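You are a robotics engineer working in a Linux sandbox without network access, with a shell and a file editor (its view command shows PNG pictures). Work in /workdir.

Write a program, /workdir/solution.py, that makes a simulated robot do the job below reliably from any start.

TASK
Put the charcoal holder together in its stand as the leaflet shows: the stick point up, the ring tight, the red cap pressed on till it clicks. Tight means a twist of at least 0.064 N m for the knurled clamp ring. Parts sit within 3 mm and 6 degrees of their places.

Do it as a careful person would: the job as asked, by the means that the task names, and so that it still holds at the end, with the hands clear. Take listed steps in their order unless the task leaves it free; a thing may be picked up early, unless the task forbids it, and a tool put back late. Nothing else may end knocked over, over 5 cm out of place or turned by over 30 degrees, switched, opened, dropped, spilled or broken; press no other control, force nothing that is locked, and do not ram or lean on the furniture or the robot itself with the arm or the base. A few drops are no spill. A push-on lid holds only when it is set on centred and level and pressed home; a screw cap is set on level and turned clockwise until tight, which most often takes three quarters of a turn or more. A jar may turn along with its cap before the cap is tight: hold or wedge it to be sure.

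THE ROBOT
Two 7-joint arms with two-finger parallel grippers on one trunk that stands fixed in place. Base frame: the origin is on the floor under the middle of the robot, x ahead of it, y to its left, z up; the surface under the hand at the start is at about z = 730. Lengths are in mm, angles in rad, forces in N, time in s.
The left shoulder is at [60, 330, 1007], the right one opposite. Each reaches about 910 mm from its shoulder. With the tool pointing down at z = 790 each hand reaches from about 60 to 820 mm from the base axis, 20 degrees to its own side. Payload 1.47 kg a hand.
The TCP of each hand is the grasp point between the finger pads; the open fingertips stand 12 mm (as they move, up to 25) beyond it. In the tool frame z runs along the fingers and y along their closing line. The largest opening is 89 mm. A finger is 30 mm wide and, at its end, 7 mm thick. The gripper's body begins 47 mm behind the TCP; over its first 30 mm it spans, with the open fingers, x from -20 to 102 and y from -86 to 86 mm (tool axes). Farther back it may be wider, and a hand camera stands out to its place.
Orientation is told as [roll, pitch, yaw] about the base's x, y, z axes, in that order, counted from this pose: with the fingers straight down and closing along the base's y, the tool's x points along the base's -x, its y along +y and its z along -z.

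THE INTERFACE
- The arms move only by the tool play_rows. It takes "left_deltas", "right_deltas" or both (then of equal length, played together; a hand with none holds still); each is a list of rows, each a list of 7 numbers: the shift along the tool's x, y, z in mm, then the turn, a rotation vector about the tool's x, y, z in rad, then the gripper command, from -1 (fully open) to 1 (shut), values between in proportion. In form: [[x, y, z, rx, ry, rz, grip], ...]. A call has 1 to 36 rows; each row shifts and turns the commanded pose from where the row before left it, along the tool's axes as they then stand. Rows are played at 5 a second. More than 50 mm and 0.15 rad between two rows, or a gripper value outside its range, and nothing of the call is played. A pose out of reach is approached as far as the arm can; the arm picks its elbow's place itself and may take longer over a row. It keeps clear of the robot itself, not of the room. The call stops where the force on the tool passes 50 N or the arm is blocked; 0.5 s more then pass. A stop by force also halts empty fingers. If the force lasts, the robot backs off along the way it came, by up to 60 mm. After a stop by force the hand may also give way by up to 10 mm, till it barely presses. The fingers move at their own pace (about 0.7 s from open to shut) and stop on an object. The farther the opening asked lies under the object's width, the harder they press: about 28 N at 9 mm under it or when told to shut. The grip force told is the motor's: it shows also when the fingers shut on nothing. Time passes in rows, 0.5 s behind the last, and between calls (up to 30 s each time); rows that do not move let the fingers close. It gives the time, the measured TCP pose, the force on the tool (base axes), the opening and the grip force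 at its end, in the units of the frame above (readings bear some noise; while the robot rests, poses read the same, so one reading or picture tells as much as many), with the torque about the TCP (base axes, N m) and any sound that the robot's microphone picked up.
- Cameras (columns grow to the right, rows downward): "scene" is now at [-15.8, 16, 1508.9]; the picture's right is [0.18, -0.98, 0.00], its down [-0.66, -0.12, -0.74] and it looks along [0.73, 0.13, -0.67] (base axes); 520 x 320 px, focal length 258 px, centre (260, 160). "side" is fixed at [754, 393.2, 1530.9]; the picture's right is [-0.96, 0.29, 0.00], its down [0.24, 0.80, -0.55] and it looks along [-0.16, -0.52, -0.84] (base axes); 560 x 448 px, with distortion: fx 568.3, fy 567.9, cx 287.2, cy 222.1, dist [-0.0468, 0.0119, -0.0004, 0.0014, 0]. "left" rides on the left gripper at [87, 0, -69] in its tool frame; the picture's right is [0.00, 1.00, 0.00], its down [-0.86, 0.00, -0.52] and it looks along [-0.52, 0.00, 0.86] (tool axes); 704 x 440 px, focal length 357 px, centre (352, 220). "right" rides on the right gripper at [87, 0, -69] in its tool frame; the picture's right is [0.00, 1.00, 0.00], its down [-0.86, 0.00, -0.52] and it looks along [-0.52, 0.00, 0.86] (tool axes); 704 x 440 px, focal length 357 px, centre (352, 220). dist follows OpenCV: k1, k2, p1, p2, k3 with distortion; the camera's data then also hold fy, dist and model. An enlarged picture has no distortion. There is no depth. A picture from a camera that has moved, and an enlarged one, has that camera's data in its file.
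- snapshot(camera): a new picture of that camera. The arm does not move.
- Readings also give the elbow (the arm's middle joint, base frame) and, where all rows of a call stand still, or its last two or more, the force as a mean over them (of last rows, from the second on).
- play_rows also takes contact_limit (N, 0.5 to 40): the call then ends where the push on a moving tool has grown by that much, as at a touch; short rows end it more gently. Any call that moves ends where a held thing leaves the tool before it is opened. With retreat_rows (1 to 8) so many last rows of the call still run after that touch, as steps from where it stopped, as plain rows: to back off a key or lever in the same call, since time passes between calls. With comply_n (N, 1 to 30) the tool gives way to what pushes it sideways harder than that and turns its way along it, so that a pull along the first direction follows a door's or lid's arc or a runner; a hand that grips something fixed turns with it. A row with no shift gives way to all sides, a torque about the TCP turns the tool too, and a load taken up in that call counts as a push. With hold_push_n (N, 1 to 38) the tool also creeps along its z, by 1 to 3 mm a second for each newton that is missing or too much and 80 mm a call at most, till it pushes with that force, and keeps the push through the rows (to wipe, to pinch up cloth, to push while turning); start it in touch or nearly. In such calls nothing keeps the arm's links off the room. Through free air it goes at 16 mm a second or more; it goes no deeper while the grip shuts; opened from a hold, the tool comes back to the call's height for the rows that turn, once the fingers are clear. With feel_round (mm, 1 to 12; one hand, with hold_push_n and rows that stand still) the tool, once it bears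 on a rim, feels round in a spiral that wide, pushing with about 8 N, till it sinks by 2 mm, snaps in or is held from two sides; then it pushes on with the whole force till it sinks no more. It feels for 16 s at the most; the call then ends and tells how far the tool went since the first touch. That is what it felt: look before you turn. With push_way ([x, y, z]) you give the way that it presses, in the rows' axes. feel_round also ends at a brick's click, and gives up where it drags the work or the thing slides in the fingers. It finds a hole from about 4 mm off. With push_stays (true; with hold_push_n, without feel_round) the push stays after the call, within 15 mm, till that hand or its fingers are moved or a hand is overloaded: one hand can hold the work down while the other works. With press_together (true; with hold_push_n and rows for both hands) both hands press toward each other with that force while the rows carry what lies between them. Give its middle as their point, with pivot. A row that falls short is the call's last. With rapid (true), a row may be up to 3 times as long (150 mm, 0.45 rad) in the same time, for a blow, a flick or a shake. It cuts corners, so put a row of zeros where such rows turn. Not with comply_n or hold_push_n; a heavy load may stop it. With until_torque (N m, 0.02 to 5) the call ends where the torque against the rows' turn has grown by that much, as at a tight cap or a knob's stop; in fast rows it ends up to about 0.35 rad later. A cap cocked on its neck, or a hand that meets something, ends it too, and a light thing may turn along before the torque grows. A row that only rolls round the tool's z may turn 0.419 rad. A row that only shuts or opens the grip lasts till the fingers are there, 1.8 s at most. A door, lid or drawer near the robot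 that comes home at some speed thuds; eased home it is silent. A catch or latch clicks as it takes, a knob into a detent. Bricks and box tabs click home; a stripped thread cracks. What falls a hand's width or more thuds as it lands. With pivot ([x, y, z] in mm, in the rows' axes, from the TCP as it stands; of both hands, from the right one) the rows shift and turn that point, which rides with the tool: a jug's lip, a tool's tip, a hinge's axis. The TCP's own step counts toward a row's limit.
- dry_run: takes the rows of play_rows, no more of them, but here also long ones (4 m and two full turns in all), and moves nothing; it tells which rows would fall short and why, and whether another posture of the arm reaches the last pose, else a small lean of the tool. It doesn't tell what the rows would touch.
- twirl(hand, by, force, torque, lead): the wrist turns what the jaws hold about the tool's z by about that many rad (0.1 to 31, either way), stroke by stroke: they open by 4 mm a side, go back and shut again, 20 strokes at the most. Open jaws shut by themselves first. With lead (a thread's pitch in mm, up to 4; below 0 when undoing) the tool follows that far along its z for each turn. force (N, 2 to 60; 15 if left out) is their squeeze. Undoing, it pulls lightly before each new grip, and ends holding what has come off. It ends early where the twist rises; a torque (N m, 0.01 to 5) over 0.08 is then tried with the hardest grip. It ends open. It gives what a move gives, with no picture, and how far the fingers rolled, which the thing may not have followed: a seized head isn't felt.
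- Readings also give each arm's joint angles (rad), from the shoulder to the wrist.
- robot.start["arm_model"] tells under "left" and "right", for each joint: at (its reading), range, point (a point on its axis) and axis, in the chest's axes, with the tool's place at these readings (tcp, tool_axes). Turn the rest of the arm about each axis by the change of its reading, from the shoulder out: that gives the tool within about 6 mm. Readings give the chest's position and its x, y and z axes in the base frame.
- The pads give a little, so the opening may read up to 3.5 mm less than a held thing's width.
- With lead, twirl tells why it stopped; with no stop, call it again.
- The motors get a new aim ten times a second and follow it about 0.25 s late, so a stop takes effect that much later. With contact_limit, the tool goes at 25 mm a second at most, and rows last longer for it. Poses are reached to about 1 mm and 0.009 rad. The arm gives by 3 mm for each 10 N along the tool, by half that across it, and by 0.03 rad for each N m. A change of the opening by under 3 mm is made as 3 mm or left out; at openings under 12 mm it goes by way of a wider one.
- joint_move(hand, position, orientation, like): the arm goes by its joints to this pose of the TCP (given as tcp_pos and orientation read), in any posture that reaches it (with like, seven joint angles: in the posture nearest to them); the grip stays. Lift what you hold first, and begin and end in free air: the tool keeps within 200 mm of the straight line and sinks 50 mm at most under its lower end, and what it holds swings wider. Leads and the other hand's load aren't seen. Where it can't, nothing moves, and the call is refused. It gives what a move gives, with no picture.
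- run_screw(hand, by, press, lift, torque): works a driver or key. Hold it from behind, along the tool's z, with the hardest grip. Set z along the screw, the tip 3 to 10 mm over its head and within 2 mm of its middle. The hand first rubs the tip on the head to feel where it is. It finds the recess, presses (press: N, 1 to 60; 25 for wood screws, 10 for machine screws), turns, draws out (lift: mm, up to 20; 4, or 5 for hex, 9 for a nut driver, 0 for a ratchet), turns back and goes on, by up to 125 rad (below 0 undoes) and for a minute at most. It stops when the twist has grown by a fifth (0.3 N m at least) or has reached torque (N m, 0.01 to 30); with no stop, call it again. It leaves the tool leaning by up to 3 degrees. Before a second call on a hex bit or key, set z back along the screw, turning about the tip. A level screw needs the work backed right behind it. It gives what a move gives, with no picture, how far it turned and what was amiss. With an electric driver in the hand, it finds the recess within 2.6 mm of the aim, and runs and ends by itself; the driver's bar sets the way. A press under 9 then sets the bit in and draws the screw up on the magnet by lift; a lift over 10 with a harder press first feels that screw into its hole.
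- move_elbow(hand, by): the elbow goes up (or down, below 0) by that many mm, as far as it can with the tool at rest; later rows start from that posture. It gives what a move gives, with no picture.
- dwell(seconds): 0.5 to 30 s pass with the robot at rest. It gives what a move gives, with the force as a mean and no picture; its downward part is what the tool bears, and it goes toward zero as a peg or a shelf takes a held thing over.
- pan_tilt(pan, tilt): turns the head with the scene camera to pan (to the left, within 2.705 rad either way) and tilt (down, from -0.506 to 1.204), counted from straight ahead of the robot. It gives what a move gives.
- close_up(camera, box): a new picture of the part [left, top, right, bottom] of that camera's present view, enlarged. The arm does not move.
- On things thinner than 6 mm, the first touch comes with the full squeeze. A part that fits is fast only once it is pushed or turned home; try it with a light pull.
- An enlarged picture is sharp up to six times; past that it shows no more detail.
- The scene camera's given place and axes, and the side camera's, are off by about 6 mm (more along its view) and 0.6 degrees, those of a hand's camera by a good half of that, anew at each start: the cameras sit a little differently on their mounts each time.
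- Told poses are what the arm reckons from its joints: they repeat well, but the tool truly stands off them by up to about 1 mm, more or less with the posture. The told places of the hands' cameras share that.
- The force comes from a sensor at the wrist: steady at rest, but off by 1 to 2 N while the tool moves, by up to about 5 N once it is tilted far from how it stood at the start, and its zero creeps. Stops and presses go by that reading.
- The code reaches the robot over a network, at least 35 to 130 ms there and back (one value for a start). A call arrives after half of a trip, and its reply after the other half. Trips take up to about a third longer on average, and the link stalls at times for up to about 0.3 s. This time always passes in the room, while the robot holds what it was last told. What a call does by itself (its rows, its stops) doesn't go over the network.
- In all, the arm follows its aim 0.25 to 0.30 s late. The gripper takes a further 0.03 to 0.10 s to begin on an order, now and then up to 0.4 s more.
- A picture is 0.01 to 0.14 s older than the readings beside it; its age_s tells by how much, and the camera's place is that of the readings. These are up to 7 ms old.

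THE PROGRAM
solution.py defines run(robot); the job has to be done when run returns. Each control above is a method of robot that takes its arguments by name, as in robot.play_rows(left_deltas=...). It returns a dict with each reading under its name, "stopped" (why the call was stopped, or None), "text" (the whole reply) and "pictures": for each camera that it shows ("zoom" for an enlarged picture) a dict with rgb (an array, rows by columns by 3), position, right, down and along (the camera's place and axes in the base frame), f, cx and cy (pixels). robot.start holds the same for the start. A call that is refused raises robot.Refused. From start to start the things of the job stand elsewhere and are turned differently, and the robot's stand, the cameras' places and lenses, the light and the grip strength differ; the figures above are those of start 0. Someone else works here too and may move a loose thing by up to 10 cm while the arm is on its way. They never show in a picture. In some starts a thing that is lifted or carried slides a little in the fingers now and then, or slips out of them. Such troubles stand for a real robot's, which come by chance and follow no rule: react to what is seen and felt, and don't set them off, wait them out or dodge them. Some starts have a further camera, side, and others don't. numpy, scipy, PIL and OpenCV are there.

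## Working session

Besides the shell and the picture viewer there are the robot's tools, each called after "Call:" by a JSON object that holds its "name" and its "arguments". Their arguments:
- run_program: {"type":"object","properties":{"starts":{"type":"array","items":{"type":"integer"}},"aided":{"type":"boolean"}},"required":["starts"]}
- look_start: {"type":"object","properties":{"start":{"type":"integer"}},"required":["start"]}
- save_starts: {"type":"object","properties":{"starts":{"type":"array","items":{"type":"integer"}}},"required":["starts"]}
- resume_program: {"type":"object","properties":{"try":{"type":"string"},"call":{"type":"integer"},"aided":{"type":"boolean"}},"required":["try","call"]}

Start 0 reads:
time_s: 0.0
left_tcp_pos: [488.6, 216.9, 980.1]
left_orientation: [0.0, -0.001, 0.002]
left_ft_force: [0.0, 0.0, 0.0]
left_wrist_torque: [0.0, 0.0, 0.0]
left_width: 88.7
left_grip_force: 0.2
left_joint angles: [1.806, -0.602, -1.304, 2.073, -0.604, 1.3, -2.403]
left_elbow: [145.0, 469.0, 1255.9]
right_tcp_pos: [545.6, -320.8, 1007.4]
right_orientation: [0.0, -0.002, -0.001]
right_ft_force: [0.0, 0.0, 0.0]
right_wrist_torque: [0.0, 0.0, 0.0]
right_width: 88.7
right_grip_force: 0.1
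right_joint angles: [1.78, -0.518, -1.499, 1.864, -0.531, 1.351, -2.723]
right_elbow: [140.9, -458.1, 1262.7]
chest position: [0.1, -0.1, 1007.1]
chest axes: [[1.0, 0.0004, 0.0], [-0.0004, 1.0, 0.0], [0.0, 0.0, 1.0]]
head pan, tilt: [0.183, 0.74]
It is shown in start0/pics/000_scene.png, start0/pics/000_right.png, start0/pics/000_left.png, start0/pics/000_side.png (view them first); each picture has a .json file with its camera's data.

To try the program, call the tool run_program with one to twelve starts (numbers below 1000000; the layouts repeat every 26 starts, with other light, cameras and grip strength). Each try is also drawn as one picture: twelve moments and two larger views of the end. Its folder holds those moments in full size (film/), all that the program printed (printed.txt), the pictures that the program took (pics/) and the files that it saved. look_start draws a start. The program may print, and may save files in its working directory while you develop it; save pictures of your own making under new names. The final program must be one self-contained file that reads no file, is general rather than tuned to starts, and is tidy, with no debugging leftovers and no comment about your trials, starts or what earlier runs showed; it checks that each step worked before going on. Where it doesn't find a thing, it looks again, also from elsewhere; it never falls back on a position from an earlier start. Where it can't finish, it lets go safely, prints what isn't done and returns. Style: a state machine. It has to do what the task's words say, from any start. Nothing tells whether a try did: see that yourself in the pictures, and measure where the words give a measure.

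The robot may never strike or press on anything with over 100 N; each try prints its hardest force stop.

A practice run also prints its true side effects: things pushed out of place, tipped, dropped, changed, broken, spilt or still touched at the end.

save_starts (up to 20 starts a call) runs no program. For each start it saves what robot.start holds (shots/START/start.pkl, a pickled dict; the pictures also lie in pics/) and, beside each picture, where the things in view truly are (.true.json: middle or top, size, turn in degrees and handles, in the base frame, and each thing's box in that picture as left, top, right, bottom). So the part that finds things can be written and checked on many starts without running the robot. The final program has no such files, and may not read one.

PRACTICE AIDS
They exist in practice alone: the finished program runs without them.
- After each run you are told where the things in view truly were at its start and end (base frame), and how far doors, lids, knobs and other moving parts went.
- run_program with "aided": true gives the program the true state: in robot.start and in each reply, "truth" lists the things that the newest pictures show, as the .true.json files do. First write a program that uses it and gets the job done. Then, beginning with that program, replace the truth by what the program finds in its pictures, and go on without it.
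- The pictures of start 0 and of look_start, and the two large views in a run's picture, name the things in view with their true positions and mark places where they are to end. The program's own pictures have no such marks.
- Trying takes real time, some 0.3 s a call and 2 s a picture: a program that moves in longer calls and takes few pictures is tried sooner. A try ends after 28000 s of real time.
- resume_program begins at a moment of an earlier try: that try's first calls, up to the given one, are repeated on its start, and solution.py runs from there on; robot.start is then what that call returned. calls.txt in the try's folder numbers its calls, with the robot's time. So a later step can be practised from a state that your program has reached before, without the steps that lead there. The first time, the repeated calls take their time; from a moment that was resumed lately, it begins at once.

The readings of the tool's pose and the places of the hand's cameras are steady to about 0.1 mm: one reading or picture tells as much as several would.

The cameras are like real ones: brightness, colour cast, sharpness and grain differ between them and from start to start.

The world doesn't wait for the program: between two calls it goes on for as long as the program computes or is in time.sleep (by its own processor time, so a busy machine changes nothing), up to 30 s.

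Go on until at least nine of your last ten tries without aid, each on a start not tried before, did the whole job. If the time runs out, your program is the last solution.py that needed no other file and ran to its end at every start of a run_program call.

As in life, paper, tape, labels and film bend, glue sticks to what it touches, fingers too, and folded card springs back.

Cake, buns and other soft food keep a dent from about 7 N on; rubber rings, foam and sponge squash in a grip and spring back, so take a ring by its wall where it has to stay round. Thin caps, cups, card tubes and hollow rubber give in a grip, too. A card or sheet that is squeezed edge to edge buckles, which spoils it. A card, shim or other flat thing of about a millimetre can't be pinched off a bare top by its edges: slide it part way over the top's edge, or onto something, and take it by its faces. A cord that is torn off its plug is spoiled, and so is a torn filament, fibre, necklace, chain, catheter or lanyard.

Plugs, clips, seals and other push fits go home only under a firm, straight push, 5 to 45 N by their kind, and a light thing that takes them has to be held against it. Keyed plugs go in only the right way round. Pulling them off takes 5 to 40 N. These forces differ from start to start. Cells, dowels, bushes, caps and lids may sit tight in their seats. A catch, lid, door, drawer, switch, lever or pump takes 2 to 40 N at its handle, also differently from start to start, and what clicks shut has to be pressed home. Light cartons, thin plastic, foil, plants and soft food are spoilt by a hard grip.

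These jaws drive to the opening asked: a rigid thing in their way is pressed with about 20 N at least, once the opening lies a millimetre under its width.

```bash
cd /workdir; ls -laR . | head -50; cat start0/pics/*.json
```

```text
.:
total 16
drwxr-xr-x  4 agent agent 4096 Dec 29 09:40 .
drwxr-xr-x 22 root  root  4096 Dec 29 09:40 ..
drwxr-xr-x  2 agent agent 4096 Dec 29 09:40 pics
drwxr-xr-x  3 agent agent 4096 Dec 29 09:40 start0

./pics:
total 8
drwxr-xr-x 2 agent agent 4096 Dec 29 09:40 .
drwxr-xr-x 4 agent agent 4096 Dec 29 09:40 ..

./start0:
total 12
drwxr-xr-x 3 agent agent 4096 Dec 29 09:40 .
drwxr-xr-x 4 agent agent 4096 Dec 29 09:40 ..
drwxr-xr-x 2 agent agent 4096 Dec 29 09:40 pics

./start0/pics:
total 1296
drwxr-xr-x 2 agent agent   4096 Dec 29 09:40 .
drwxr-xr-x 3 agent agent   4096 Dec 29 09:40 ..
-rw-r--r-- 1 agent agent    194 Jan  1  1970 000_left.json
-rw-r--r-- 1 agent agent 304716 Jan  1  1970 000_left.png
-rw-r--r-- 1 agent agent    193 Jan  1  1970 000_right.json
-rw-r--r-- 1 agent agent 438872 Jan  1  1970 000_right.png
-rw-r--r-- 1 agent agent    194 Jan  1  1970 000_scene.json
-rw-r--r-- 1 agent agent 194206 Jan  1  1970 000_scene.png
-rw-r--r-- 1 agent agent    275 Jan  1  1970 000_side.json
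-rw-r--r-- 1 agent agent 354497 Jan  1  1970 000_side.png
{"position": [401.9, 216.8, 1049.2], "right": [-0.0019, 1.0, -0.0002], "down": [0.8547, 0.0018, 0.5191], "along": [0.5191, 0.0008, -0.8547], "f": 357.1, "cx": 352.0, "cy": 220.0, "age_s": 0.038}{"position": [458.5, -320.2, 1076.8], "right": [-0.001, 1.0, -0.0002], "down": [0.8546, 0.001, 0.5192], "along": [0.5192, 0.0004, -0.8546], "f": 357.1, "cx": 352.0, "cy": 220.0, "age_s": 0.019}{"position": [-15.8, 16.0, 1508.9], "right": [0.1819, -0.9833, 0.0], "down": [-0.6627, -0.1226, -0.7388], "along": [0.7264, 0.1344, -0.674], "f": 258.3, "cx": 260.0, "cy": 160.0, "age_s": 0.026}{"position": [754.0, 393.2, 1530.9], "right": [-0.9581, 0.2865, 0.0], "down": [0.2397, 0.8016, -0.5477], "along": [-0.1569, -0.5247, -0.8367], "f": 568.3, "cx": 287.2, "cy": 222.1, "fy": 567.9, "dist": [-0.0468, 0.0119, -0.0004, 0.0014, 0], "model": "radial", "age_s": 0.085}
```

View /workdir/start0/pics/000_scene.png

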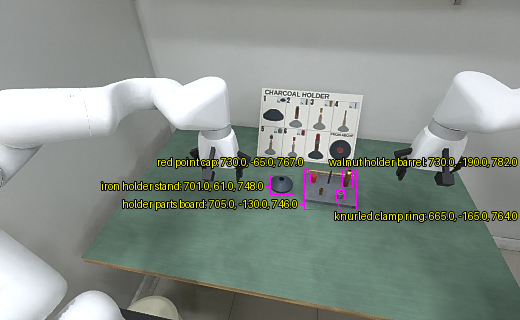

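View /workdir/start0/pics/000_right.png

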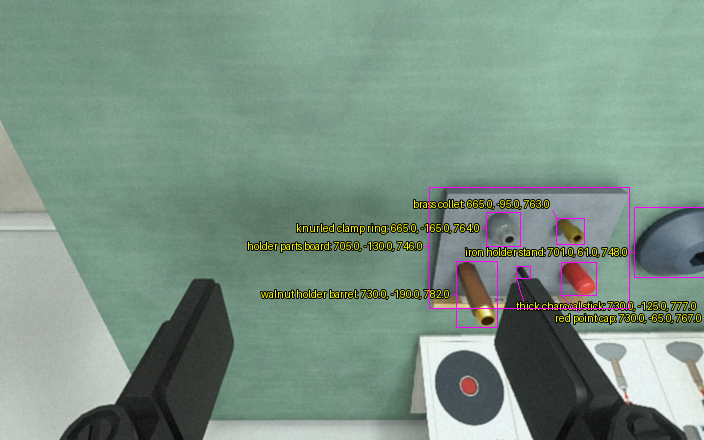

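View /workdir/start0/pics/000_left.png

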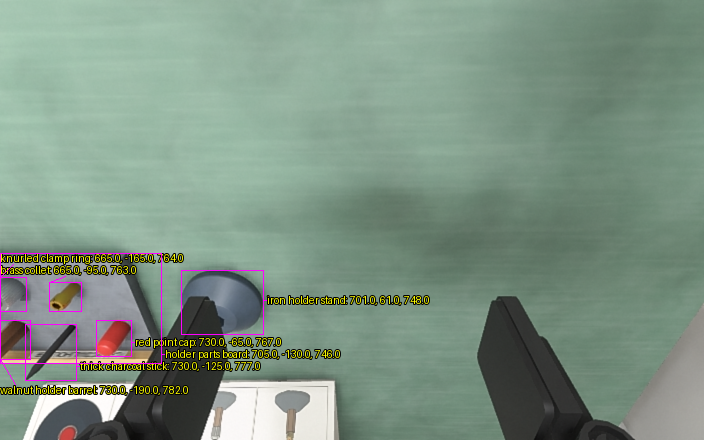

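View /workdir/start0/pics/000_side.png

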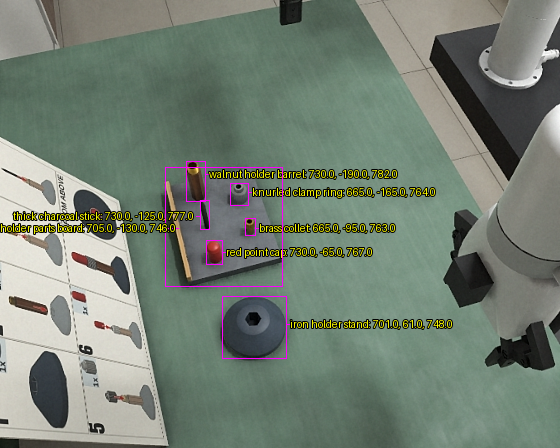

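Call:
{"name": "save_starts", "arguments": {"starts": [0,1,2,3,4,5,6,7,8,9,10,11,12]}}

```text
shots/0: start.pkl, pics/000_scene.true.json, pics/000_right.true.json, pics/000_left.true.json, pics/000_side.true.json
shots/1: start.pkl, pics/000_scene.true.json, pics/000_right.true.json, pics/000_left.true.json, pics/000_side.true.json
shots/2: start.pkl, pics/000_scene.true.json, pics/000_right.true.json, pics/000_left.true.json, pics/000_side.true.json
shots/3: start.pkl, pics/000_scene.true.json, pics/000_right.true.json, pics/000_left.true.json, pics/000_side.true.json
shots/4: start.pkl, pics/000_scene.true.json, pics/000_right.true.json, pics/000_left.true.json, pics/000_side.true.json
shots/5: start.pkl, pics/000_scene.true.json, pics/000_right.true.json, pics/000_left.true.json, pics/000_side.true.json
shots/6: start.pkl, pics/000_scene.true.json, pics/000_right.true.json, pics/000_left.true.json, pics/000_side.true.json
shots/7: start.pkl, pics/000_scene.true.json, pics/000_right.true.json, pics/000_left.true.json, pics/000_side.true.json
shots/8: start.pkl, pics/000_scene.true.json, pics/000_right.true.json, pics/000_left.true.json, pics/000_side.true.json
shots/9: start.pkl, pics/000_scene.true.json, pics/000_right.true.json, pics/000_left.true.json, pics/000_side.true.json
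shots/10: start.pkl, pics/000_scene.true.json, pics/000_right.true.json, pics/000_left.true.json, pics/000_side.true.json
shots/11: start.pkl, pics/000_scene.true.json, pics/000_right.true.json, pics/000_left.true.json, pics/000_side.true.json
shots/12: start.pkl, pics/000_scene.true.json, pics/000_right.true.json, pics/000_left.true.json, pics/000_side.true.json
```

```bash
cd /workdir; cat > solution.py <<'E'
def run(robot):
    print({k:v for k,v in robot.start.items() if k not in('pictures',)})
    r=robot.close_up(camera="scene", box=[250,80,370,170])
    print(r['text'])
    r=robot.close_up(camera="scene", box=[255,85,315,130])
    r=robot.close_up(camera="scene", box=[305,88,365,133])
    r=robot.close_up(camera="scene", box=[255,120,315,165])
    r=robot.close_up(camera="scene", box=[305,123,365,168])
    r=robot.close_up(camera="scene", box=[265,155,365,215])
    r=robot.close_up(camera="side", box=[150,150,300,300])
    r=robot.close_up(camera="right", box=[430,180,640,330])
E
nproc; free -g; python3 -c "import cv2,scipy,numpy;print(cv2.__version__,scipy.__version__,numpy.__version__)"; pip list 2>/dev/null
```

```text
2
               total        used        free      shared  buff/cache   available
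Mem:               3           0           3           0           0           3
Swap:              0           0           0
4.12.0 1.16.1 2.3.5
```

Call:
{"name": "run_program", "arguments": {"starts": [0], "aided": true}}

```text
start 0: the program ran to its end; ended at 1 s after 8 calls; force stops 0; side effects: none; picture: runs/002_start0/film.png
truly, at the start (base frame, mm): iron holder stand middle [701.0, 61.0, 748.0], turned -104.0 degrees; walnut holder barrel middle [730.0, -190.0, 782.0], turned -90.0 degrees; brass collet middle [665.0, -95.0, 763.0], turned -90.0 degrees; thick charcoal stick middle [730.0, -125.0, 777.0], turned -90.0 degrees; knurled clamp ring middle [665.0, -165.0, 764.0], turned -90.0 degrees; red point cap middle [730.0, -65.0, 767.0], turned -90.0 degrees; holder parts board middle [705.0, -130.0, 746.0], turned -90.0 degrees
truly, at the end (base frame, mm): iron holder stand middle [701.0, 61.0, 748.0], turned -104.0 degrees; walnut holder barrel middle [730.0, -190.0, 782.0], turned -90.0 degrees; brass collet middle [665.0, -95.0, 763.0], turned -90.0 degrees; thick charcoal stick middle [730.0, -125.0, 777.0], turned -90.0 degrees; knurled clamp ring middle [665.0, -165.0, 764.0], turned -90.0 degrees; red point cap middle [730.0, -65.0, 767.0], turned -90.0 degrees; holder parts board middle [705.0, -130.0, 746.0], turned -90.0 degrees
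6.0]}, {'name': 'walnut holder barrel', 'centre': [730.0, -190.0, 782.0], 'size': [20.0, 23.0, 94.0], 'yaw': -90.0, 'tilt': 0, 'foot_top_z': [735.0, 829.0]}, {'name': 'brass collet', 'centre': [665.0, -95.0, 763.0], 'size': [16.0, 16.0, 31.0], 'yaw': -90.0, 'tilt': 0, 'foot_top_z': [748.0, 779.0]}, {'name': 'thick charcoal stick', 'centre': [730.0, -125.0, 777.0], 'size': [8.0, 8.0, 86.0], 'yaw': -90.0, 'tilt': 0, 'foot_top_z': [734.0, 820.0]}, {'name': 'knurled clamp ring', 'centre': [665.0, -165.0, 764.0], 'size': [26.0, 26.0, 33.0], 'yaw': -90.0, 'tilt': 0, 'foot_top_z': [748.0, 781.0]}, {'name': 'red point cap', 'centre': [730.0, -65.0, 767.0], 'size': [22.0, 22.0, 38.0], 'yaw': -90.0, 'tilt': 0, 'foot_top_z': [748.0, 786.0]}, {'name': 'holder parts board', 'centre': [705.0, -130.0, 746.0], 'size': [190.0, 150.0, 32.0], 'yaw': -90.0, 'tilt': 0, 'foot_top_z': [730.0, 762.0]}], 'arm_model': {'left': {'at': [1.80676, -0.60214, -1.30428, 2.07293, -0.60406, 1.30097, -2.40349], 'range': [[-3.05433, 3.05433], [-2.02458, 2.05949], [-3.05433, 3.05433], [-0.05236, 3.15905], [-3.05433, 3.05433], [-1.65806, 3.10669], [-3.05433, 3.05433]], 'point': [[60.0, 330.0, 0.0], [60.0, 330.0, 0.0], [98.8, 491.4, 241.5], [145.4, 468.4, 249.3], [432.0, 267.7, 219.8], [432.0, 267.7, 219.8], [488.4, 216.7, 122.8]], 'axis': [[0.0, 0.0, -1.0], [0.9723, -0.2337, 0.0], [-0.1324, -0.5507, -0.8241], [0.4419, 0.7114, -0.5464], [-0.714, 0.6477, 0.2659], [0.6722, 0.7404, 0.0014], [-0.0014, -0.0006, 1.0]], 'slides': [False, False, False, False, False, False, False], 'tcp': [488.6, 216.8, -27.0], 'tool_axes': [[-1.0, -0.001, -0.0014], [-0.001, 1.0, 0.0006], [0.0014, 0.0006, -1.0]]}, 'right': {'at': [1.78006, -0.51801, -1.49941, 1.86401, -0.5311, 1.35001, -2.72306], 'range': [[-3.05433, 3.05433], [-2.02458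, 2.05949], [-3.05433, 3.05433], [-0.05236, 3.15905], [-3.05433, 3.05433], [-1.65806, 3.10669], [-3.05433, 3.05433]], 'point': [[60.0, -330.0, 0.0], [60.0, -330.0, 0.0], [90.1, -471.9, 254.5], [140.7, -457.9, 256.4], [475.4, -352.1, 247.3], [475.4, -352.1, 247.3], [545.0, -321.2, 150.4]], 'axis': [[0.0, 0.0, 1.0], [-0.9782, -0.2077, 0.0], [0.1029, -0.4844, 0.8688], [-0.2498, 0.8328, 0.494], [0.892, 0.3964, -0.2172], [-0.4062, 0.9138, -0.0004], [0.0018, 0.0003, -1.0]], 'slides': [False, False, False, False, False, False, False], 'tcp': [545.3, -321.1, 0.6], 'tool_axes': [[-1.0, 0.0002, -0.0018], [0.0002, 1.0, 0.0003], [0.0018, 0.0003, -1.0]]}}}
3.56 times; it has an f, cx and cy of its own
```

```bash
cd /workdir; ls -R runs | head -60; cat runs/002_start0/printed.txt | head -c 3000; echo; cat runs/002_start0/calls.txt; cat shots/0/pics/000_scene.true.json; for i in 0 1 2 3 4 5 6 7 8 9 10 11 12; do echo $i; python3 -c "
import json,glob
d={}
for f in glob.glob('shots/$i/pics/*.true.json'):
    j=json.load(open(f))
    for t in (j if isinstance(j,list) else j.get('things',j)):
        d[t['name']]=t
for k in sorted(d): t=d[k]; print('  ',k,t.get('centre'),t['size'],t['yaw'],t['tilt'],t['foot_top_z'])
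"; done
```

```text
runs:
002_start0

runs/002_start0:
calls.txt
film
film.png
pics
printed.txt
solution.py

runs/002_start0/film:
00_0s.png
01_0s.png
02_0s.png
03_0s.png
04_0s.png
05_0s.png
06_1s.png
07_1s.png
08_1s.png
09_1s.png
10_1s.png
11_1s.png

runs/002_start0/pics:
000_left.json
000_left.png
000_right.json
000_right.png
000_scene.json
000_scene.png
000_side.json
000_side.png
001_zoom.json
001_zoom.png
002_zoom.json
002_zoom.png
003_zoom.json
003_zoom.png
004_zoom.json
004_zoom.png
005_zoom.json
005_zoom.png
006_zoom.json
006_zoom.png
007_zoom.json
007_zoom.png
008_zoom.json
008_zoom.png
{'stopped': None, 'text': 'time_s: 0.0\nleft_tcp_pos: [488.6, 216.9, 980.1]\nleft_orientation: [0.0, -0.001, 0.002]\nleft_ft_force: [0.0, 0.0, 0.0]\nleft_wrist_torque: [0.0, 0.0, 0.0]\nleft_width: 88.7\nleft_grip_force: 0.2\nleft_joint angles: [1.806, -0.602, -1.304, 2.073, -0.604, 1.3, -2.403]\nleft_elbow: [145.0, 469.0, 1255.9]\nright_tcp_pos: [545.6, -320.8, 1007.4]\nright_orientation: [0.0, -0.002, -0.001]\nright_ft_force: [0.0, 0.0, 0.0]\nright_wrist_torque: [0.0, 0.0, 0.0]\nright_width: 88.7\nright_grip_force: 0.1\nright_joint angles: [1.78, -0.518, -1.499, 1.864, -0.531, 1.351, -2.723]\nright_elbow: [140.9, -458.1, 1262.7]\nchest position: [0.1, -0.1, 1007.1]\nchest axes: [[1.0, 0.0004, 0.0], [-0.0004, 1.0, 0.0], [0.0, 0.0, 1.0]]\nhead pan, tilt: [0.183, 0.74]', 'time_s': 0.0, 'left_tcp_pos': [488.6, 216.9, 980.1], 'left_orientation': [0.0, -0.001, 0.002], 'left_ft_force': [0.0, 0.0, 0.0], 'left_wrist_torque': [0.0, 0.0, 0.0], 'left_width': 88.7, 'left_grip_force': 0.2, 'left_joint angles': [1.806, -0.602, -1.304, 2.073, -0.604, 1.3, -2.403], 'left_elbow': [145.0, 469.0, 1255.9], 'right_tcp_pos': [545.6, -320.8, 1007.4], 'right_orientation': [0.0, -0.002, -0.001], 'right_ft_force':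 [0.0, 0.0, 0.0], 'right_wrist_torque': [0.0, 0.0, 0.0], 'right_width': 88.7, 'right_grip_force': 0.1, 'right_joint angles': [1.78, -0.518, -1.499, 1.864, -0.531, 1.351, -2.723], 'right_elbow': [140.9, -458.1, 1262.7], 'chest position': [0.1, -0.1, 1007.1], 'chest axes': [[1.0, 0.0004, 0.0], [-0.0004, 1.0, 0.0], [0.0, 0.0, 1.0]], 'head pan, tilt': [0.183, 0.74], 'truth': [{'name': 'iron holder stand', 'centre': [701.0, 61.0, 748.0], 'size': [92.0, 92.0, 36.0], 'yaw': -104.0, 'tilt': 0, 'foot_top_z': [730.0, 766.0]}, {'name': 'walnut holder barrel', 'centre': [730.0, -190.0, 782.0], 'size': [20.0, 23.0, 94.0], 'yaw': -90.0, 'tilt': 0, 'foot_top_z': [735.0, 829.0]}, {'name': 'brass collet', 'centre': [665.0, -95.0, 763.0], 'size': [16.0, 16.0, 31.0], 'yaw': -90.0, 'tilt': 0, 'foot_top_z': [748.0, 779.0]}, {'name': 'thick charcoal stick', 'centre': [730.0, -125.0, 777.0], 'size': [8.0, 8.0, 86.0], 'yaw': -90.0, 'tilt': 0, 'foot_top_z': [734.0, 820.0]}, {'name': 'knurled clamp ring', 'centre': [665.0, -165.0, 764.0], 'size': [26.0, 26.0, 33.0], 'yaw': -90.0, 'tilt': 0, 'foot_top_z': [748.0, 781.0]}, {'name': 'red point cap', 'centre': [730.0, -65.0, 767.0], 'size': [22.0, 22.0, 38.0], 'yaw': -90.0, 'tilt': 0, 'foot_top_z': [748.0, 786.0]}, {'name': 'holder parts board', 'centre': [705.0, -130.0, 746.0], 'size': [190.0, 150.0, 32.0], 'yaw': -90.0, 'tilt': 0, 'foot_top_z': [730.0, 762.0]}], 'arm_model': {'left': {'at': [1.80676, -0.60214, -1.30428, 2.07293, -0.60406, 1.30097, -2.40349], 'range': [[-3.05433, 3.05433], [-2.02458, 2.05949], [-3.05433, 3.05433], [-0.05236, 3.15905], [-3.05433, 3.05433], [-1.65806, 3.10669], [-3.05433, 3.05433]], 'point': [[60.0, 330.0, 0.0], [60.0, 330.0, 0.0], [98.8, 491.4, 241.5], [145.4, 468.4, 249.3], [432.0, 267.7, 219.8], [432.0, 267
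1 0.1 s close_up
2 0.2 s close_up
3 0.4 s close_up
4 0.5 s close_up
5 0.6 s close_up
6 0.7 s close_up
7 0.8 s close_up
8 1.0 s close_up
{"time_s": 0.0, "things": [{"name": "iron holder stand", "centre": [701.0, 61.0, 748.0], "size": [92.0, 92.0, 36.0], "yaw": -104.0, "tilt": 0, "foot_top_z": [730.0, 766.0], "box": [270, 175, 293, 194]}, {"name": "walnut holder barrel", "centre": [730.0, -190.0, 782.0], "size": [20.0, 23.0, 94.0], "yaw": -90.0, "tilt": 0, "foot_top_z": [735.0, 829.0], "box": [342, 169, 352, 187]}, {"name": "brass collet", "centre": [665.0, -95.0, 763.0], "size": [16.0, 16.0, 31.0], "yaw": -90.0, "tilt": 0, "foot_top_z": [748.0, 779.0]}, {"name": "thick charcoal stick", "centre": [730.0, -125.0, 777.0], "size": [8.0, 8.0, 86.0], "yaw": -90.0, "tilt": 0, "foot_top_z": [734.0, 820.0]}, {"name": "knurled clamp ring", "centre": [665.0, -165.0, 764.0], "size": [26.0, 26.0, 33.0], "yaw": -90.0, "tilt": 0, "foot_top_z": [748.0, 781.0], "box": [336, 190, 344, 199]}, {"name": "red point cap", "centre": [730.0, -65.0, 767.0], "size": [22.0, 22.0, 38.0], "yaw": -90.0, "tilt": 0, "foot_top_z": [748.0, 786.0], "box": [310, 173, 317, 183]}, {"name": "holder parts board", "centre": [705.0, -130.0, 746.0], "size": [190.0, 150.0, 32.0], "yaw": -90.0, "tilt": 0, "foot_top_z": [730.0, 762.0], "box": [304, 169, 356, 209]}]}0
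   brass collet [665.0, -95.0, 763.0] [16.0, 16.0, 31.0] -90.0 0 [748.0, 779.0]
   holder parts board [705.0, -130.0, 746.0] [190.0, 150.0, 32.0] -90.0 0 [730.0, 762.0]
   iron holder stand [701.0, 61.0, 748.0] [92.0, 92.0, 36.0] -104.0 0 [730.0, 766.0]
   knurled clamp ring [665.0, -165.0, 764.0] [26.0, 26.0, 33.0] -90.0 0 [748.0, 781.0]
   red point cap [730.0, -65.0, 767.0] [22.0, 22.0, 38.0] -90.0 0 [748.0, 786.0]
   thick charcoal stick [730.0, -125.0, 777.0] [8.0, 8.0, 86.0] -90.0 0 [734.0, 820.0]
   walnut holder barrel [730.0, -190.0, 782.0] [20.0, 23.0, 94.0] -90.0 0 [735.0, 829.0]
1
   brass collet [614.0, -40.0, 763.0] [16.0, 16.0, 31.0] -88.0 0 [748.0, 779.0]
   holder parts board [655.0, -73.0, 746.0] [190.0, 150.0, 32.0] -88.0 0 [730.0, 762.0]
   iron holder stand [657.0, 104.0, 748.0] [92.0, 92.0, 36.0] -88.0 0 [730.0, 766.0]
   knurled clamp ring [617.0, -110.0, 764.0] [26.0, 26.0, 33.0] -88.0 0 [748.0, 781.0]
   red point cap [678.0, -7.0, 767.0] [22.0, 22.0, 38.0] -88.0 0 [748.0, 786.0]
   thick charcoal stick [680.0, -67.0, 777.0] [8.0, 8.0, 86.0] -88.0 0 [734.0, 820.0]
   walnut holder barrel [683.0, -132.0, 782.0] [20.0, 23.0, 94.0] -88.0 0 [735.0, 829.0]
2
   brass collet [615.0, -45.0, 763.0] [16.0, 16.0, 31.0] -90.0 0 [748.0, 779.0]
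   holder parts board [655.0, -80.0, 746.0] [190.0, 150.0, 32.0] -90.0 0 [730.0, 762.0]
   iron holder stand [651.0, 110.0, 748.0] [92.0, 92.0, 36.0] -88.0 0 [730.0, 766.0]
   knurled clamp ring [615.0, -115.0, 764.0] [26.0, 26.0, 33.0] -90.0 0 [748.0, 781.0]
   red point cap [680.0, -15.0, 767.0] [22.0, 22.0, 38.0] -90.0 0 [748.0, 786.0]
   thick charcoal stick [680.0, -75.0, 777.0] [8.0, 8.0, 86.0] -90.0 0 [734.0, 820.0]
   walnut holder barrel [680.0, -140.0, 782.0] [20.0, 23.0, 94.0] -90.0 0 [735.0, 829.0]
3
   brass collet [667.0, -48.0, 763.0] [16.0, 16.0, 31.0] -88.0 0 [748.0, 779.0]
   iron holder stand [695.0, 114.0, 748.0] [92.0, 92.0, 36.0] -62.0 0 [730.0, 766.0]
   knurled clamp ring [670.0, -118.0, 764.0] [26.0, 26.0, 33.0] -88.0 0 [748.0, 781.0]
   red point cap [732.0, -16.0, 767.0] [22.0, 22.0, 38.0] -88.0 0 [748.0, 786.0]
   thick charcoal stick [733.0, -76.0, 777.0] [8.0, 8.0, 86.0] -88.0 0 [734.0, 820.0]
   walnut holder barrel [735.0, -141.0, 782.0] [20.0, 23.0, 94.0] -88.0 0 [735.0, 829.0]
4
   brass collet [615.0, 55.0, 763.0] [16.0, 16.0, 31.0] -90.0 0 [748.0, 779.0]
   holder parts board [655.0, 20.0, 746.0] [190.0, 150.0, 32.0] -90.0 0 [730.0, 762.0]
   iron holder stand [649.0, 202.0, 748.0] [92.0, 92.0, 36.0] -72.0 0 [730.0, 766.0]
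   knurled clamp ring [615.0, -15.0, 764.0] [26.0, 26.0, 33.0] -90.0 0 [748.0, 781.0]
   red point cap [680.0, 85.0, 767.0] [22.0, 22.0, 38.0] -90.0 0 [748.0, 786.0]
   thick charcoal stick [680.0, 25.0, 777.0] [8.0, 8.0, 86.0] -90.0 0 [734.0, 820.0]
   walnut holder barrel [680.0, -40.0, 782.0] [20.0, 23.0, 94.0] -90.0 0 [735.0, 829.0]
5
   brass collet [615.0, 5.0, 763.0] [16.0, 16.0, 31.0] -90.0 0 [748.0, 779.0]
   holder parts board [655.0, -30.0, 746.0] [190.0, 150.0, 32.0] -90.0 0 [730.0, 762.0]
   iron holder stand [633.0, 162.0, 748.0] [92.0, 92.0, 36.0] -81.0 0 [730.0, 766.0]
   knurled clamp ring [615.0, -65.0, 764.0] [26.0, 26.0, 33.0] -90.0 0 [748.0, 781.0]
   red point cap [680.0, 35.0, 767.0] [22.0, 22.0, 38.0] -90.0 0 [748.0, 786.0]
   thick charcoal stick [680.0, -25.0, 777.0] [8.0, 8.0, 86.0] -90.0 0 [734.0, 820.0]
   walnut holder barrel [680.0, -90.0, 782.0] [20.0, 23.0, 94.0] -90.0 0 [735.0, 829.0]
6
   brass collet [565.0, -95.0, 763.0] [16.0, 16.0, 31.0] -90.0 0 [748.0, 779.0]
   holder parts board [605.0, -130.0, 746.0] [190.0, 150.0, 32.0] -90.0 0 [730.0, 762.0]
   iron holder stand [585.0, 58.0, 748.0] [92.0, 92.0, 36.0] -81.0 0 [730.0, 766.0]
   knurled clamp ring [565.0, -165.0, 764.0] [26.0, 26.0, 33.0] -90.0 0 [748.0, 781.0]
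   red point cap [630.0, -65.0, 767.0] [22.0, 22.0, 38.0] -90.0 0 [748.0, 786.0]
   thick charcoal stick [630.0, -125.0, 777.0] [8.0, 8.0, 86.0] -90.0 0 [734.0, 820.0]
   walnut holder barrel [630.0, -190.0, 782.0] [20.0, 23.0, 94.0] -90.0 0 [735.0, 829.0]
7
   brass collet [665.0, -95.0, 763.0] [16.0, 16.0, 31.0] -90.0 0 [748.0, 779.0]
   holder parts board [705.0, -130.0, 746.0] [190.0, 150.0, 32.0] -90.0 0 [730.0, 762.0]
   iron holder stand [678.0, 48.0, 748.0] [92.0, 92.0, 36.0] -90.0 0 [730.0, 766.0]
   knurled clamp ring [665.0, -165.0, 764.0] [26.0, 26.0, 33.0] -90.0 0 [748.0, 781.0]
   red point cap [730.0, -65.0, 767.0] [22.0, 22.0, 38.0] -90.0 0 [748.0, 786.0]
   thick charcoal stick [730.0, -125.0, 777.0] [8.0, 8.0, 86.0] -90.0 0 [734.0, 820.0]
   walnut holder barrel [730.0, -190.0, 782.0] [20.0, 23.0, 94.0] -90.0 0 [735.0, 829.0]
8
   brass collet [665.0, -145.0, 763.0] [16.0, 16.0, 31.0] -90.0 0 [748.0, 779.0]
   holder parts board [705.0, -180.0, 746.0] [190.0, 150.0, 32.0] -90.0 0 [730.0, 762.0]
   iron holder stand [690.0, 21.0, 748.0] [92.0, 92.0, 36.0] -88.0 0 [730.0, 766.0]
   knurled clamp ring [665.0, -215.0, 764.0] [26.0, 26.0, 33.0] -90.0 0 [748.0, 781.0]
   red point cap [730.0, -115.0, 767.0] [22.0, 22.0, 38.0] -90.0 0 [748.0, 786.0]
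   thick charcoal stick [730.0, -175.0, 777.0] [8.0, 8.0, 86.0] -90.0 0 [734.0, 820.0]
   walnut holder barrel [730.0, -240.0, 782.0] [20.0, 23.0, 94.0] -90.0 0 [735.0, 829.0]
9
   brass collet [665.0, 55.0, 763.0] [16.0, 16.0, 31.0] -90.0 0 [748.0, 779.0]
   holder parts board [705.0, 20.0, 746.0] [190.0, 150.0, 32.0] -90.0 0 [730.0, 762.0]
   iron holder stand [705.0, 223.0, 748.0] [92.0, 92.0, 36.0] -111.0 0 [730.0, 766.0]
   knurled clamp ring [665.0, -15.0, 764.0] [26.0, 26.0, 33.0] -90.0 0 [748.0, 781.0]
   red point cap [730.0, 85.0, 767.0] [22.0, 22.0, 38.0] -90.0 0 [748.0, 786.0]
   thick charcoal stick [730.0, 25.0, 777.0] [8.0, 8.0, 86.0] -90.0 0 [734.0, 820.0]
   walnut holder barrel [730.0, -40.0, 782.0] [20.0, 23.0, 94.0] -90.0 0 [735.0, 829.0]
10
   brass collet [665.0, 5.0, 763.0] [16.0, 16.0, 31.0] -90.0 0 [748.0, 779.0]
   iron holder stand [700.0, 180.0, 748.0] [92.0, 92.0, 36.0] -94.0 0 [730.0, 766.0]
   knurled clamp ring [665.0, -65.0, 764.0] [26.0, 26.0, 33.0] -90.0 0 [748.0, 781.0]
   red point cap [730.0, 35.0, 767.0] [22.0, 22.0, 38.0] -90.0 0 [748.0, 786.0]
   thick charcoal stick [730.0, -25.0, 777.0] [8.0, 8.0, 86.0] -90.0 0 [734.0, 820.0]
   walnut holder barrel [730.0, -90.0, 782.0] [20.0, 23.0, 94.0] -90.0 0 [735.0, 829.0]
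11
   brass collet [665.0, -95.0, 763.0] [16.0, 16.0, 31.0] -90.0 0 [748.0, 779.0]
   holder parts board [705.0, -130.0, 746.0] [190.0, 150.0, 32.0] -90.0 0 [730.0, 762.0]
   iron holder stand [695.0, 77.0, 748.0] [92.0, 92.0, 36.0] -102.0 0 [730.0, 766.0]
   knurled clamp ring [665.0, -165.0, 764.0] [26.0, 26.0, 33.0] -90.0 0 [748.0, 781.0]
   red point cap [730.0, -65.0, 767.0] [22.0, 22.0, 38.0] -90.0 0 [748.0, 786.0]
   thick charcoal stick [730.0, -125.0, 777.0] [8.0, 8.0, 86.0] -90.0 0 [734.0, 820.0]
   walnut holder barrel [730.0, -190.0, 782.0] [20.0, 23.0, 94.0] -90.0 0 [735.0, 829.0]
12
   brass collet [665.0, -45.0, 763.0] [16.0, 16.0, 31.0] -90.0 0 [748.0, 779.0]
   holder parts board [705.0, -80.0, 746.0] [190.0, 150.0, 32.0] -90.0 0 [730.0, 762.0]
   iron holder stand [703.0, 107.0, 748.0] [92.0, 92.0, 36.0] -96.0 0 [730.0, 766.0]
   knurled clamp ring [665.0, -115.0, 764.0] [26.0, 26.0, 33.0] -90.0 0 [748.0, 781.0]
   red point cap [730.0, -15.0, 767.0] [22.0, 22.0, 38.0] -90.0 0 [748.0, 786.0]
   thick charcoal stick [730.0, -75.0, 777.0] [8.0, 8.0, 86.0] -90.0 0 [734.0, 820.0]
   walnut holder barrel [730.0, -140.0, 782.0] [20.0, 23.0, 94.0] -90.0 0 [735.0, 829.0]
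```

View /workdir/runs/002_start0/pics/001_zoom.png

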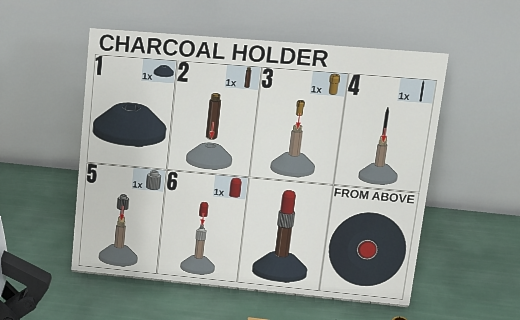

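```bash
cd /workdir; cat > mont.py <<'E'
import sys
from PIL import Image
out=sys.argv[1]; cols=int(sys.argv[2]); fs=sys.argv[3:]
ims=[Image.open(f).convert('RGB') for f in fs]
w=max(i.width for i in ims); h=max(i.height for i in ims)
rows=(len(ims)+cols-1)//cols
M=Image.new('RGB',(w*cols,h*rows))
for k,i in enumerate(ims): M.paste(i,((k%cols)*w,(k//cols)*h))
M.save(out); print(M.size)
E
mkdir -p tmp; python3 mont.py tmp/a.png 2 runs/002_start0/pics/00[2-5]_zoom.png;  python3 mont.py tmp/b.png 2 runs/002_start0/pics/00[6-8]_zoom.png
```

```text
(1040, 640)
(1408, 890)
```

View /workdir/tmp/a.png

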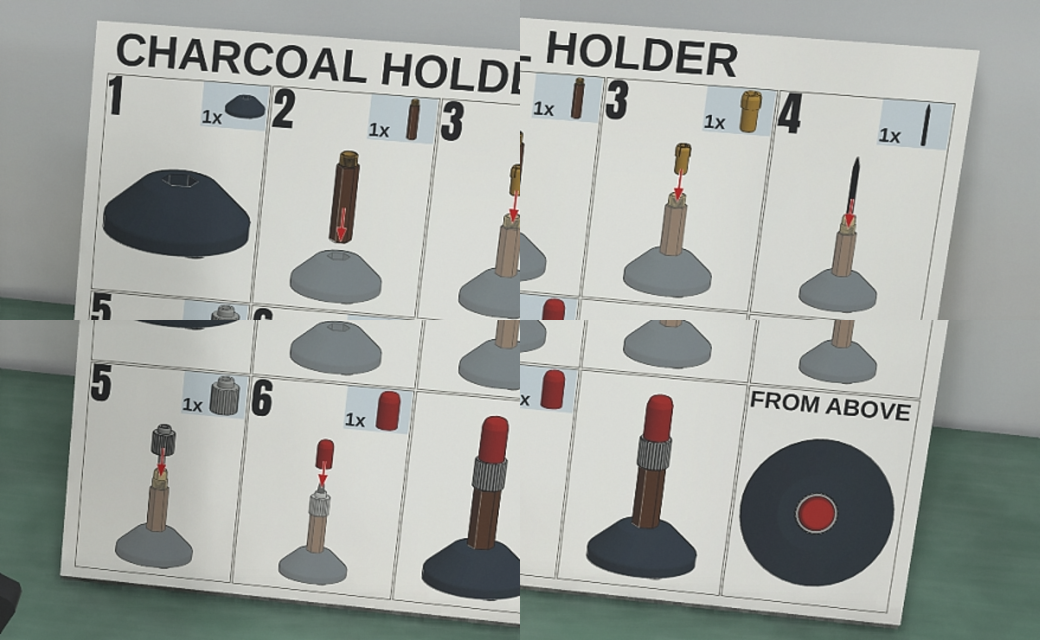

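View /workdir/tmp/b.png

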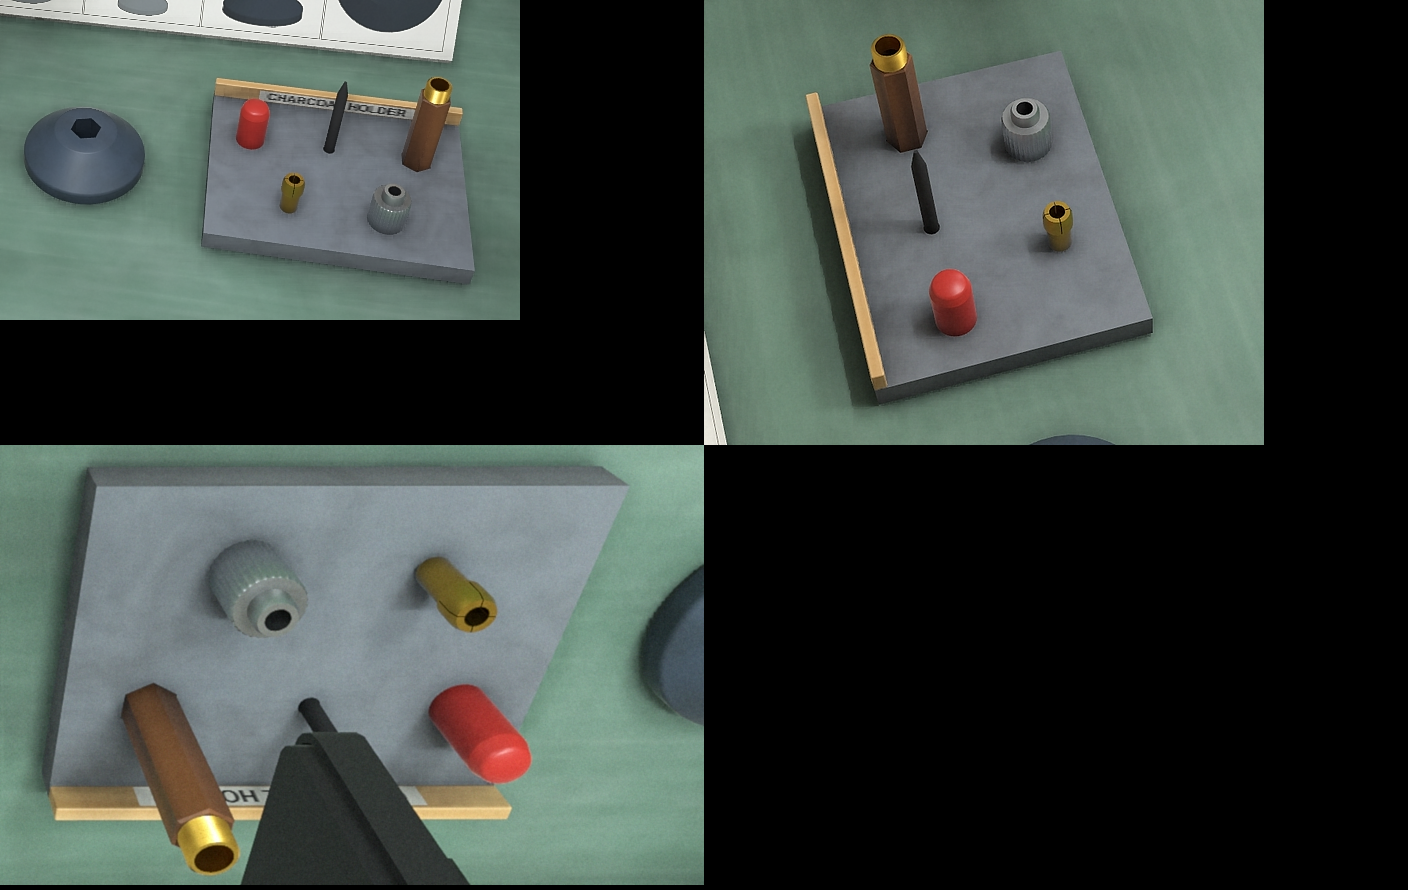

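```bash
cd /workdir; python3 mont.py tmp/a.png 3 shots/{1,2,3,4,5,6,7,8,9,10,11,12}/pics/000_scene.png; ls shots/1/pics; python3 - <<'E'
import pickle,numpy as np
for i in range(13):
    s=pickle.load(open(f'shots/{i}/start.pkl','rb'))
    print(i,s['left_tcp_pos'],s['right_tcp_pos'],s['chest position'],s['head pan, tilt'],{k:(v['rgb'].shape,round(v['f'])) for k,v in s['pictures'].items()})
print(s.keys()); print({k:v for k,v in s['pictures']['side'].items() if k!='rgb'})
E
```

```text
(1560, 1280)
000_left.json
000_left.png
000_left.true.json
000_right.json
000_right.png
000_right.true.json
000_scene.json
000_scene.png
000_scene.true.json
000_side.json
000_side.png
000_side.true.json
0 [488.6, 216.9, 980.1] [545.6, -320.8, 1007.4] [0.1, -0.1, 1007.1] [0.183, 0.74] {'scene': ((320, 520, 3), 258), 'right': ((440, 704, 3), 357), 'left': ((440, 704, 3), 357), 'side': ((448, 560, 3), 568)}
1 [488.6, 215.8, 994.9] [420.9, -193.0, 1082.3] [0.0, 0.0, 1007.1] [-0.068, 0.848] {'scene': ((320, 520, 3), 221), 'right': ((440, 704, 3), 357), 'left': ((440, 704, 3), 357), 'side': ((448, 560, 3), 580)}
2 [425.9, 181.5, 1041.3] [439.4, -143.6, 1048.4] [0.0, 0.0, 1007.0] [-0.005, 0.826] {'scene': ((320, 520, 3), 209), 'right': ((440, 704, 3), 357), 'left': ((440, 704, 3), 357), 'side': ((448, 560, 3), 580)}
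3 [431.7, 166.1, 1053.8] [446.0, -673.0, 1019.8] [0.1, -0.3, 1007.0] [0.106, 0.806] {'scene': ((320, 520, 3), 192), 'right': ((440, 704, 3), 357), 'left': ((440, 704, 3), 357), 'side': ((448, 560, 3), 580)}
4 [382.7, 260.0, 1074.3] [521.7, -87.5, 1034.3] [-0.1, 0.1, 1007.0] [0.042, 0.833] {'scene': ((320, 520, 3), 233), 'right': ((440, 704, 3), 357), 'left': ((440, 704, 3), 357), 'side': ((448, 560, 3), 580)}
5 [422.0, 189.3, 1062.9] [430.8, -168.6, 1000.3] [-0.2, -0.0, 1006.9] [0.169, 0.848] {'scene': ((320, 520, 3), 262), 'right': ((440, 704, 3), 357), 'left': ((440, 704, 3), 357), 'side': ((448, 560, 3), 580)}
6 [438.5, 147.4, 1061.4] [419.9, -194.7, 1079.2] [0.2, -0.1, 1007.0] [0.023, 0.885] {'scene': ((320, 520, 3), 200), 'right': ((440, 704, 3), 357), 'left': ((440, 704, 3), 357), 'side': ((448, 560, 3), 580)}
7 [446.0, 124.5, 1012.9] [428.3, -175.6, 1076.2] [-0.1, -0.0, 1007.1] [0.019, 0.819] {'scene': ((320, 520, 3), 240), 'right': ((440, 704, 3), 357), 'left': ((440, 704, 3), 357), 'side': ((448, 560, 3), 575)}
8 [429.6, 172.2, 1044.6] [448.5, -200.6, 978.6] [-0.0, 0.2, 1007.0] [-0.094, 0.787] {'scene': ((320, 520, 3), 223), 'right': ((440, 704, 3), 357), 'left': ((440, 704, 3), 357), 'side': ((448, 560, 3), 580)}
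9 [361.0, 289.3, 1085.5] [439.1, -146.4, 1013.1] [0.2, 0.3, 1006.9] [-0.014, 0.595] {'scene': ((320, 520, 3), 191), 'right': ((440, 704, 3), 357), 'left': ((440, 704, 3), 357), 'side': ((448, 560, 3), 580)}
10 [466.7, 260.0, 1018.0] [372.5, -122.1, 1076.9] [-0.0, 0.1, 1006.9] [0.171, 0.801] {'scene': ((320, 520, 3), 226), 'right': ((440, 704, 3), 357), 'left': ((440, 704, 3), 357), 'side': ((448, 560, 3), 580)}
11 [422.1, 188.2, 1083.7] [402.7, -228.0, 1034.9] [-0.0, -0.1, 1007.1] [0.072, 0.712] {'scene': ((320, 520, 3), 242), 'right': ((440, 704, 3), 357), 'left': ((440, 704, 3), 357), 'side': ((448, 560, 3), 580)}
12 [438.5, 149.3, 1046.6] [431.9, -163.9, 1019.8] [0.0, 0.3, 1007.1] [-0.052, 0.794] {'scene': ((320, 520, 3), 202), 'right': ((440, 704, 3), 357), 'left': ((440, 704, 3), 357), 'side': ((448, 560, 3), 580)}
dict_keys(['stopped', 'text', 'time_s', 'left_tcp_pos', 'left_orientation', 'left_ft_force', 'left_wrist_torque', 'left_width', 'left_grip_force', 'left_joint angles', 'left_elbow', 'right_tcp_pos', 'right_orientation', 'right_ft_force', 'right_wrist_torque', 'right_width', 'right_grip_force', 'right_joint angles', 'right_elbow', 'chest position', 'chest axes', 'head pan, tilt', 'pictures', 'arm_model'])
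{'position': array([ 415.9,  543.1, 1468.8]), 'right': array([-0.8106, -0.5856,  0.    ]), 'down': array([-0.4115,  0.5696, -0.7115]), 'along': array([ 0.4167, -0.5767, -0.7027]), 'f': 580.3, 'cx': 287.2, 'cy': 222.1, 'fy': 579.9, 'dist': array([-0.0468,  0.0119, -0.0004,  0.0014,  0.    ]), 'model': 'radial', 'age_s': 0.112}
```

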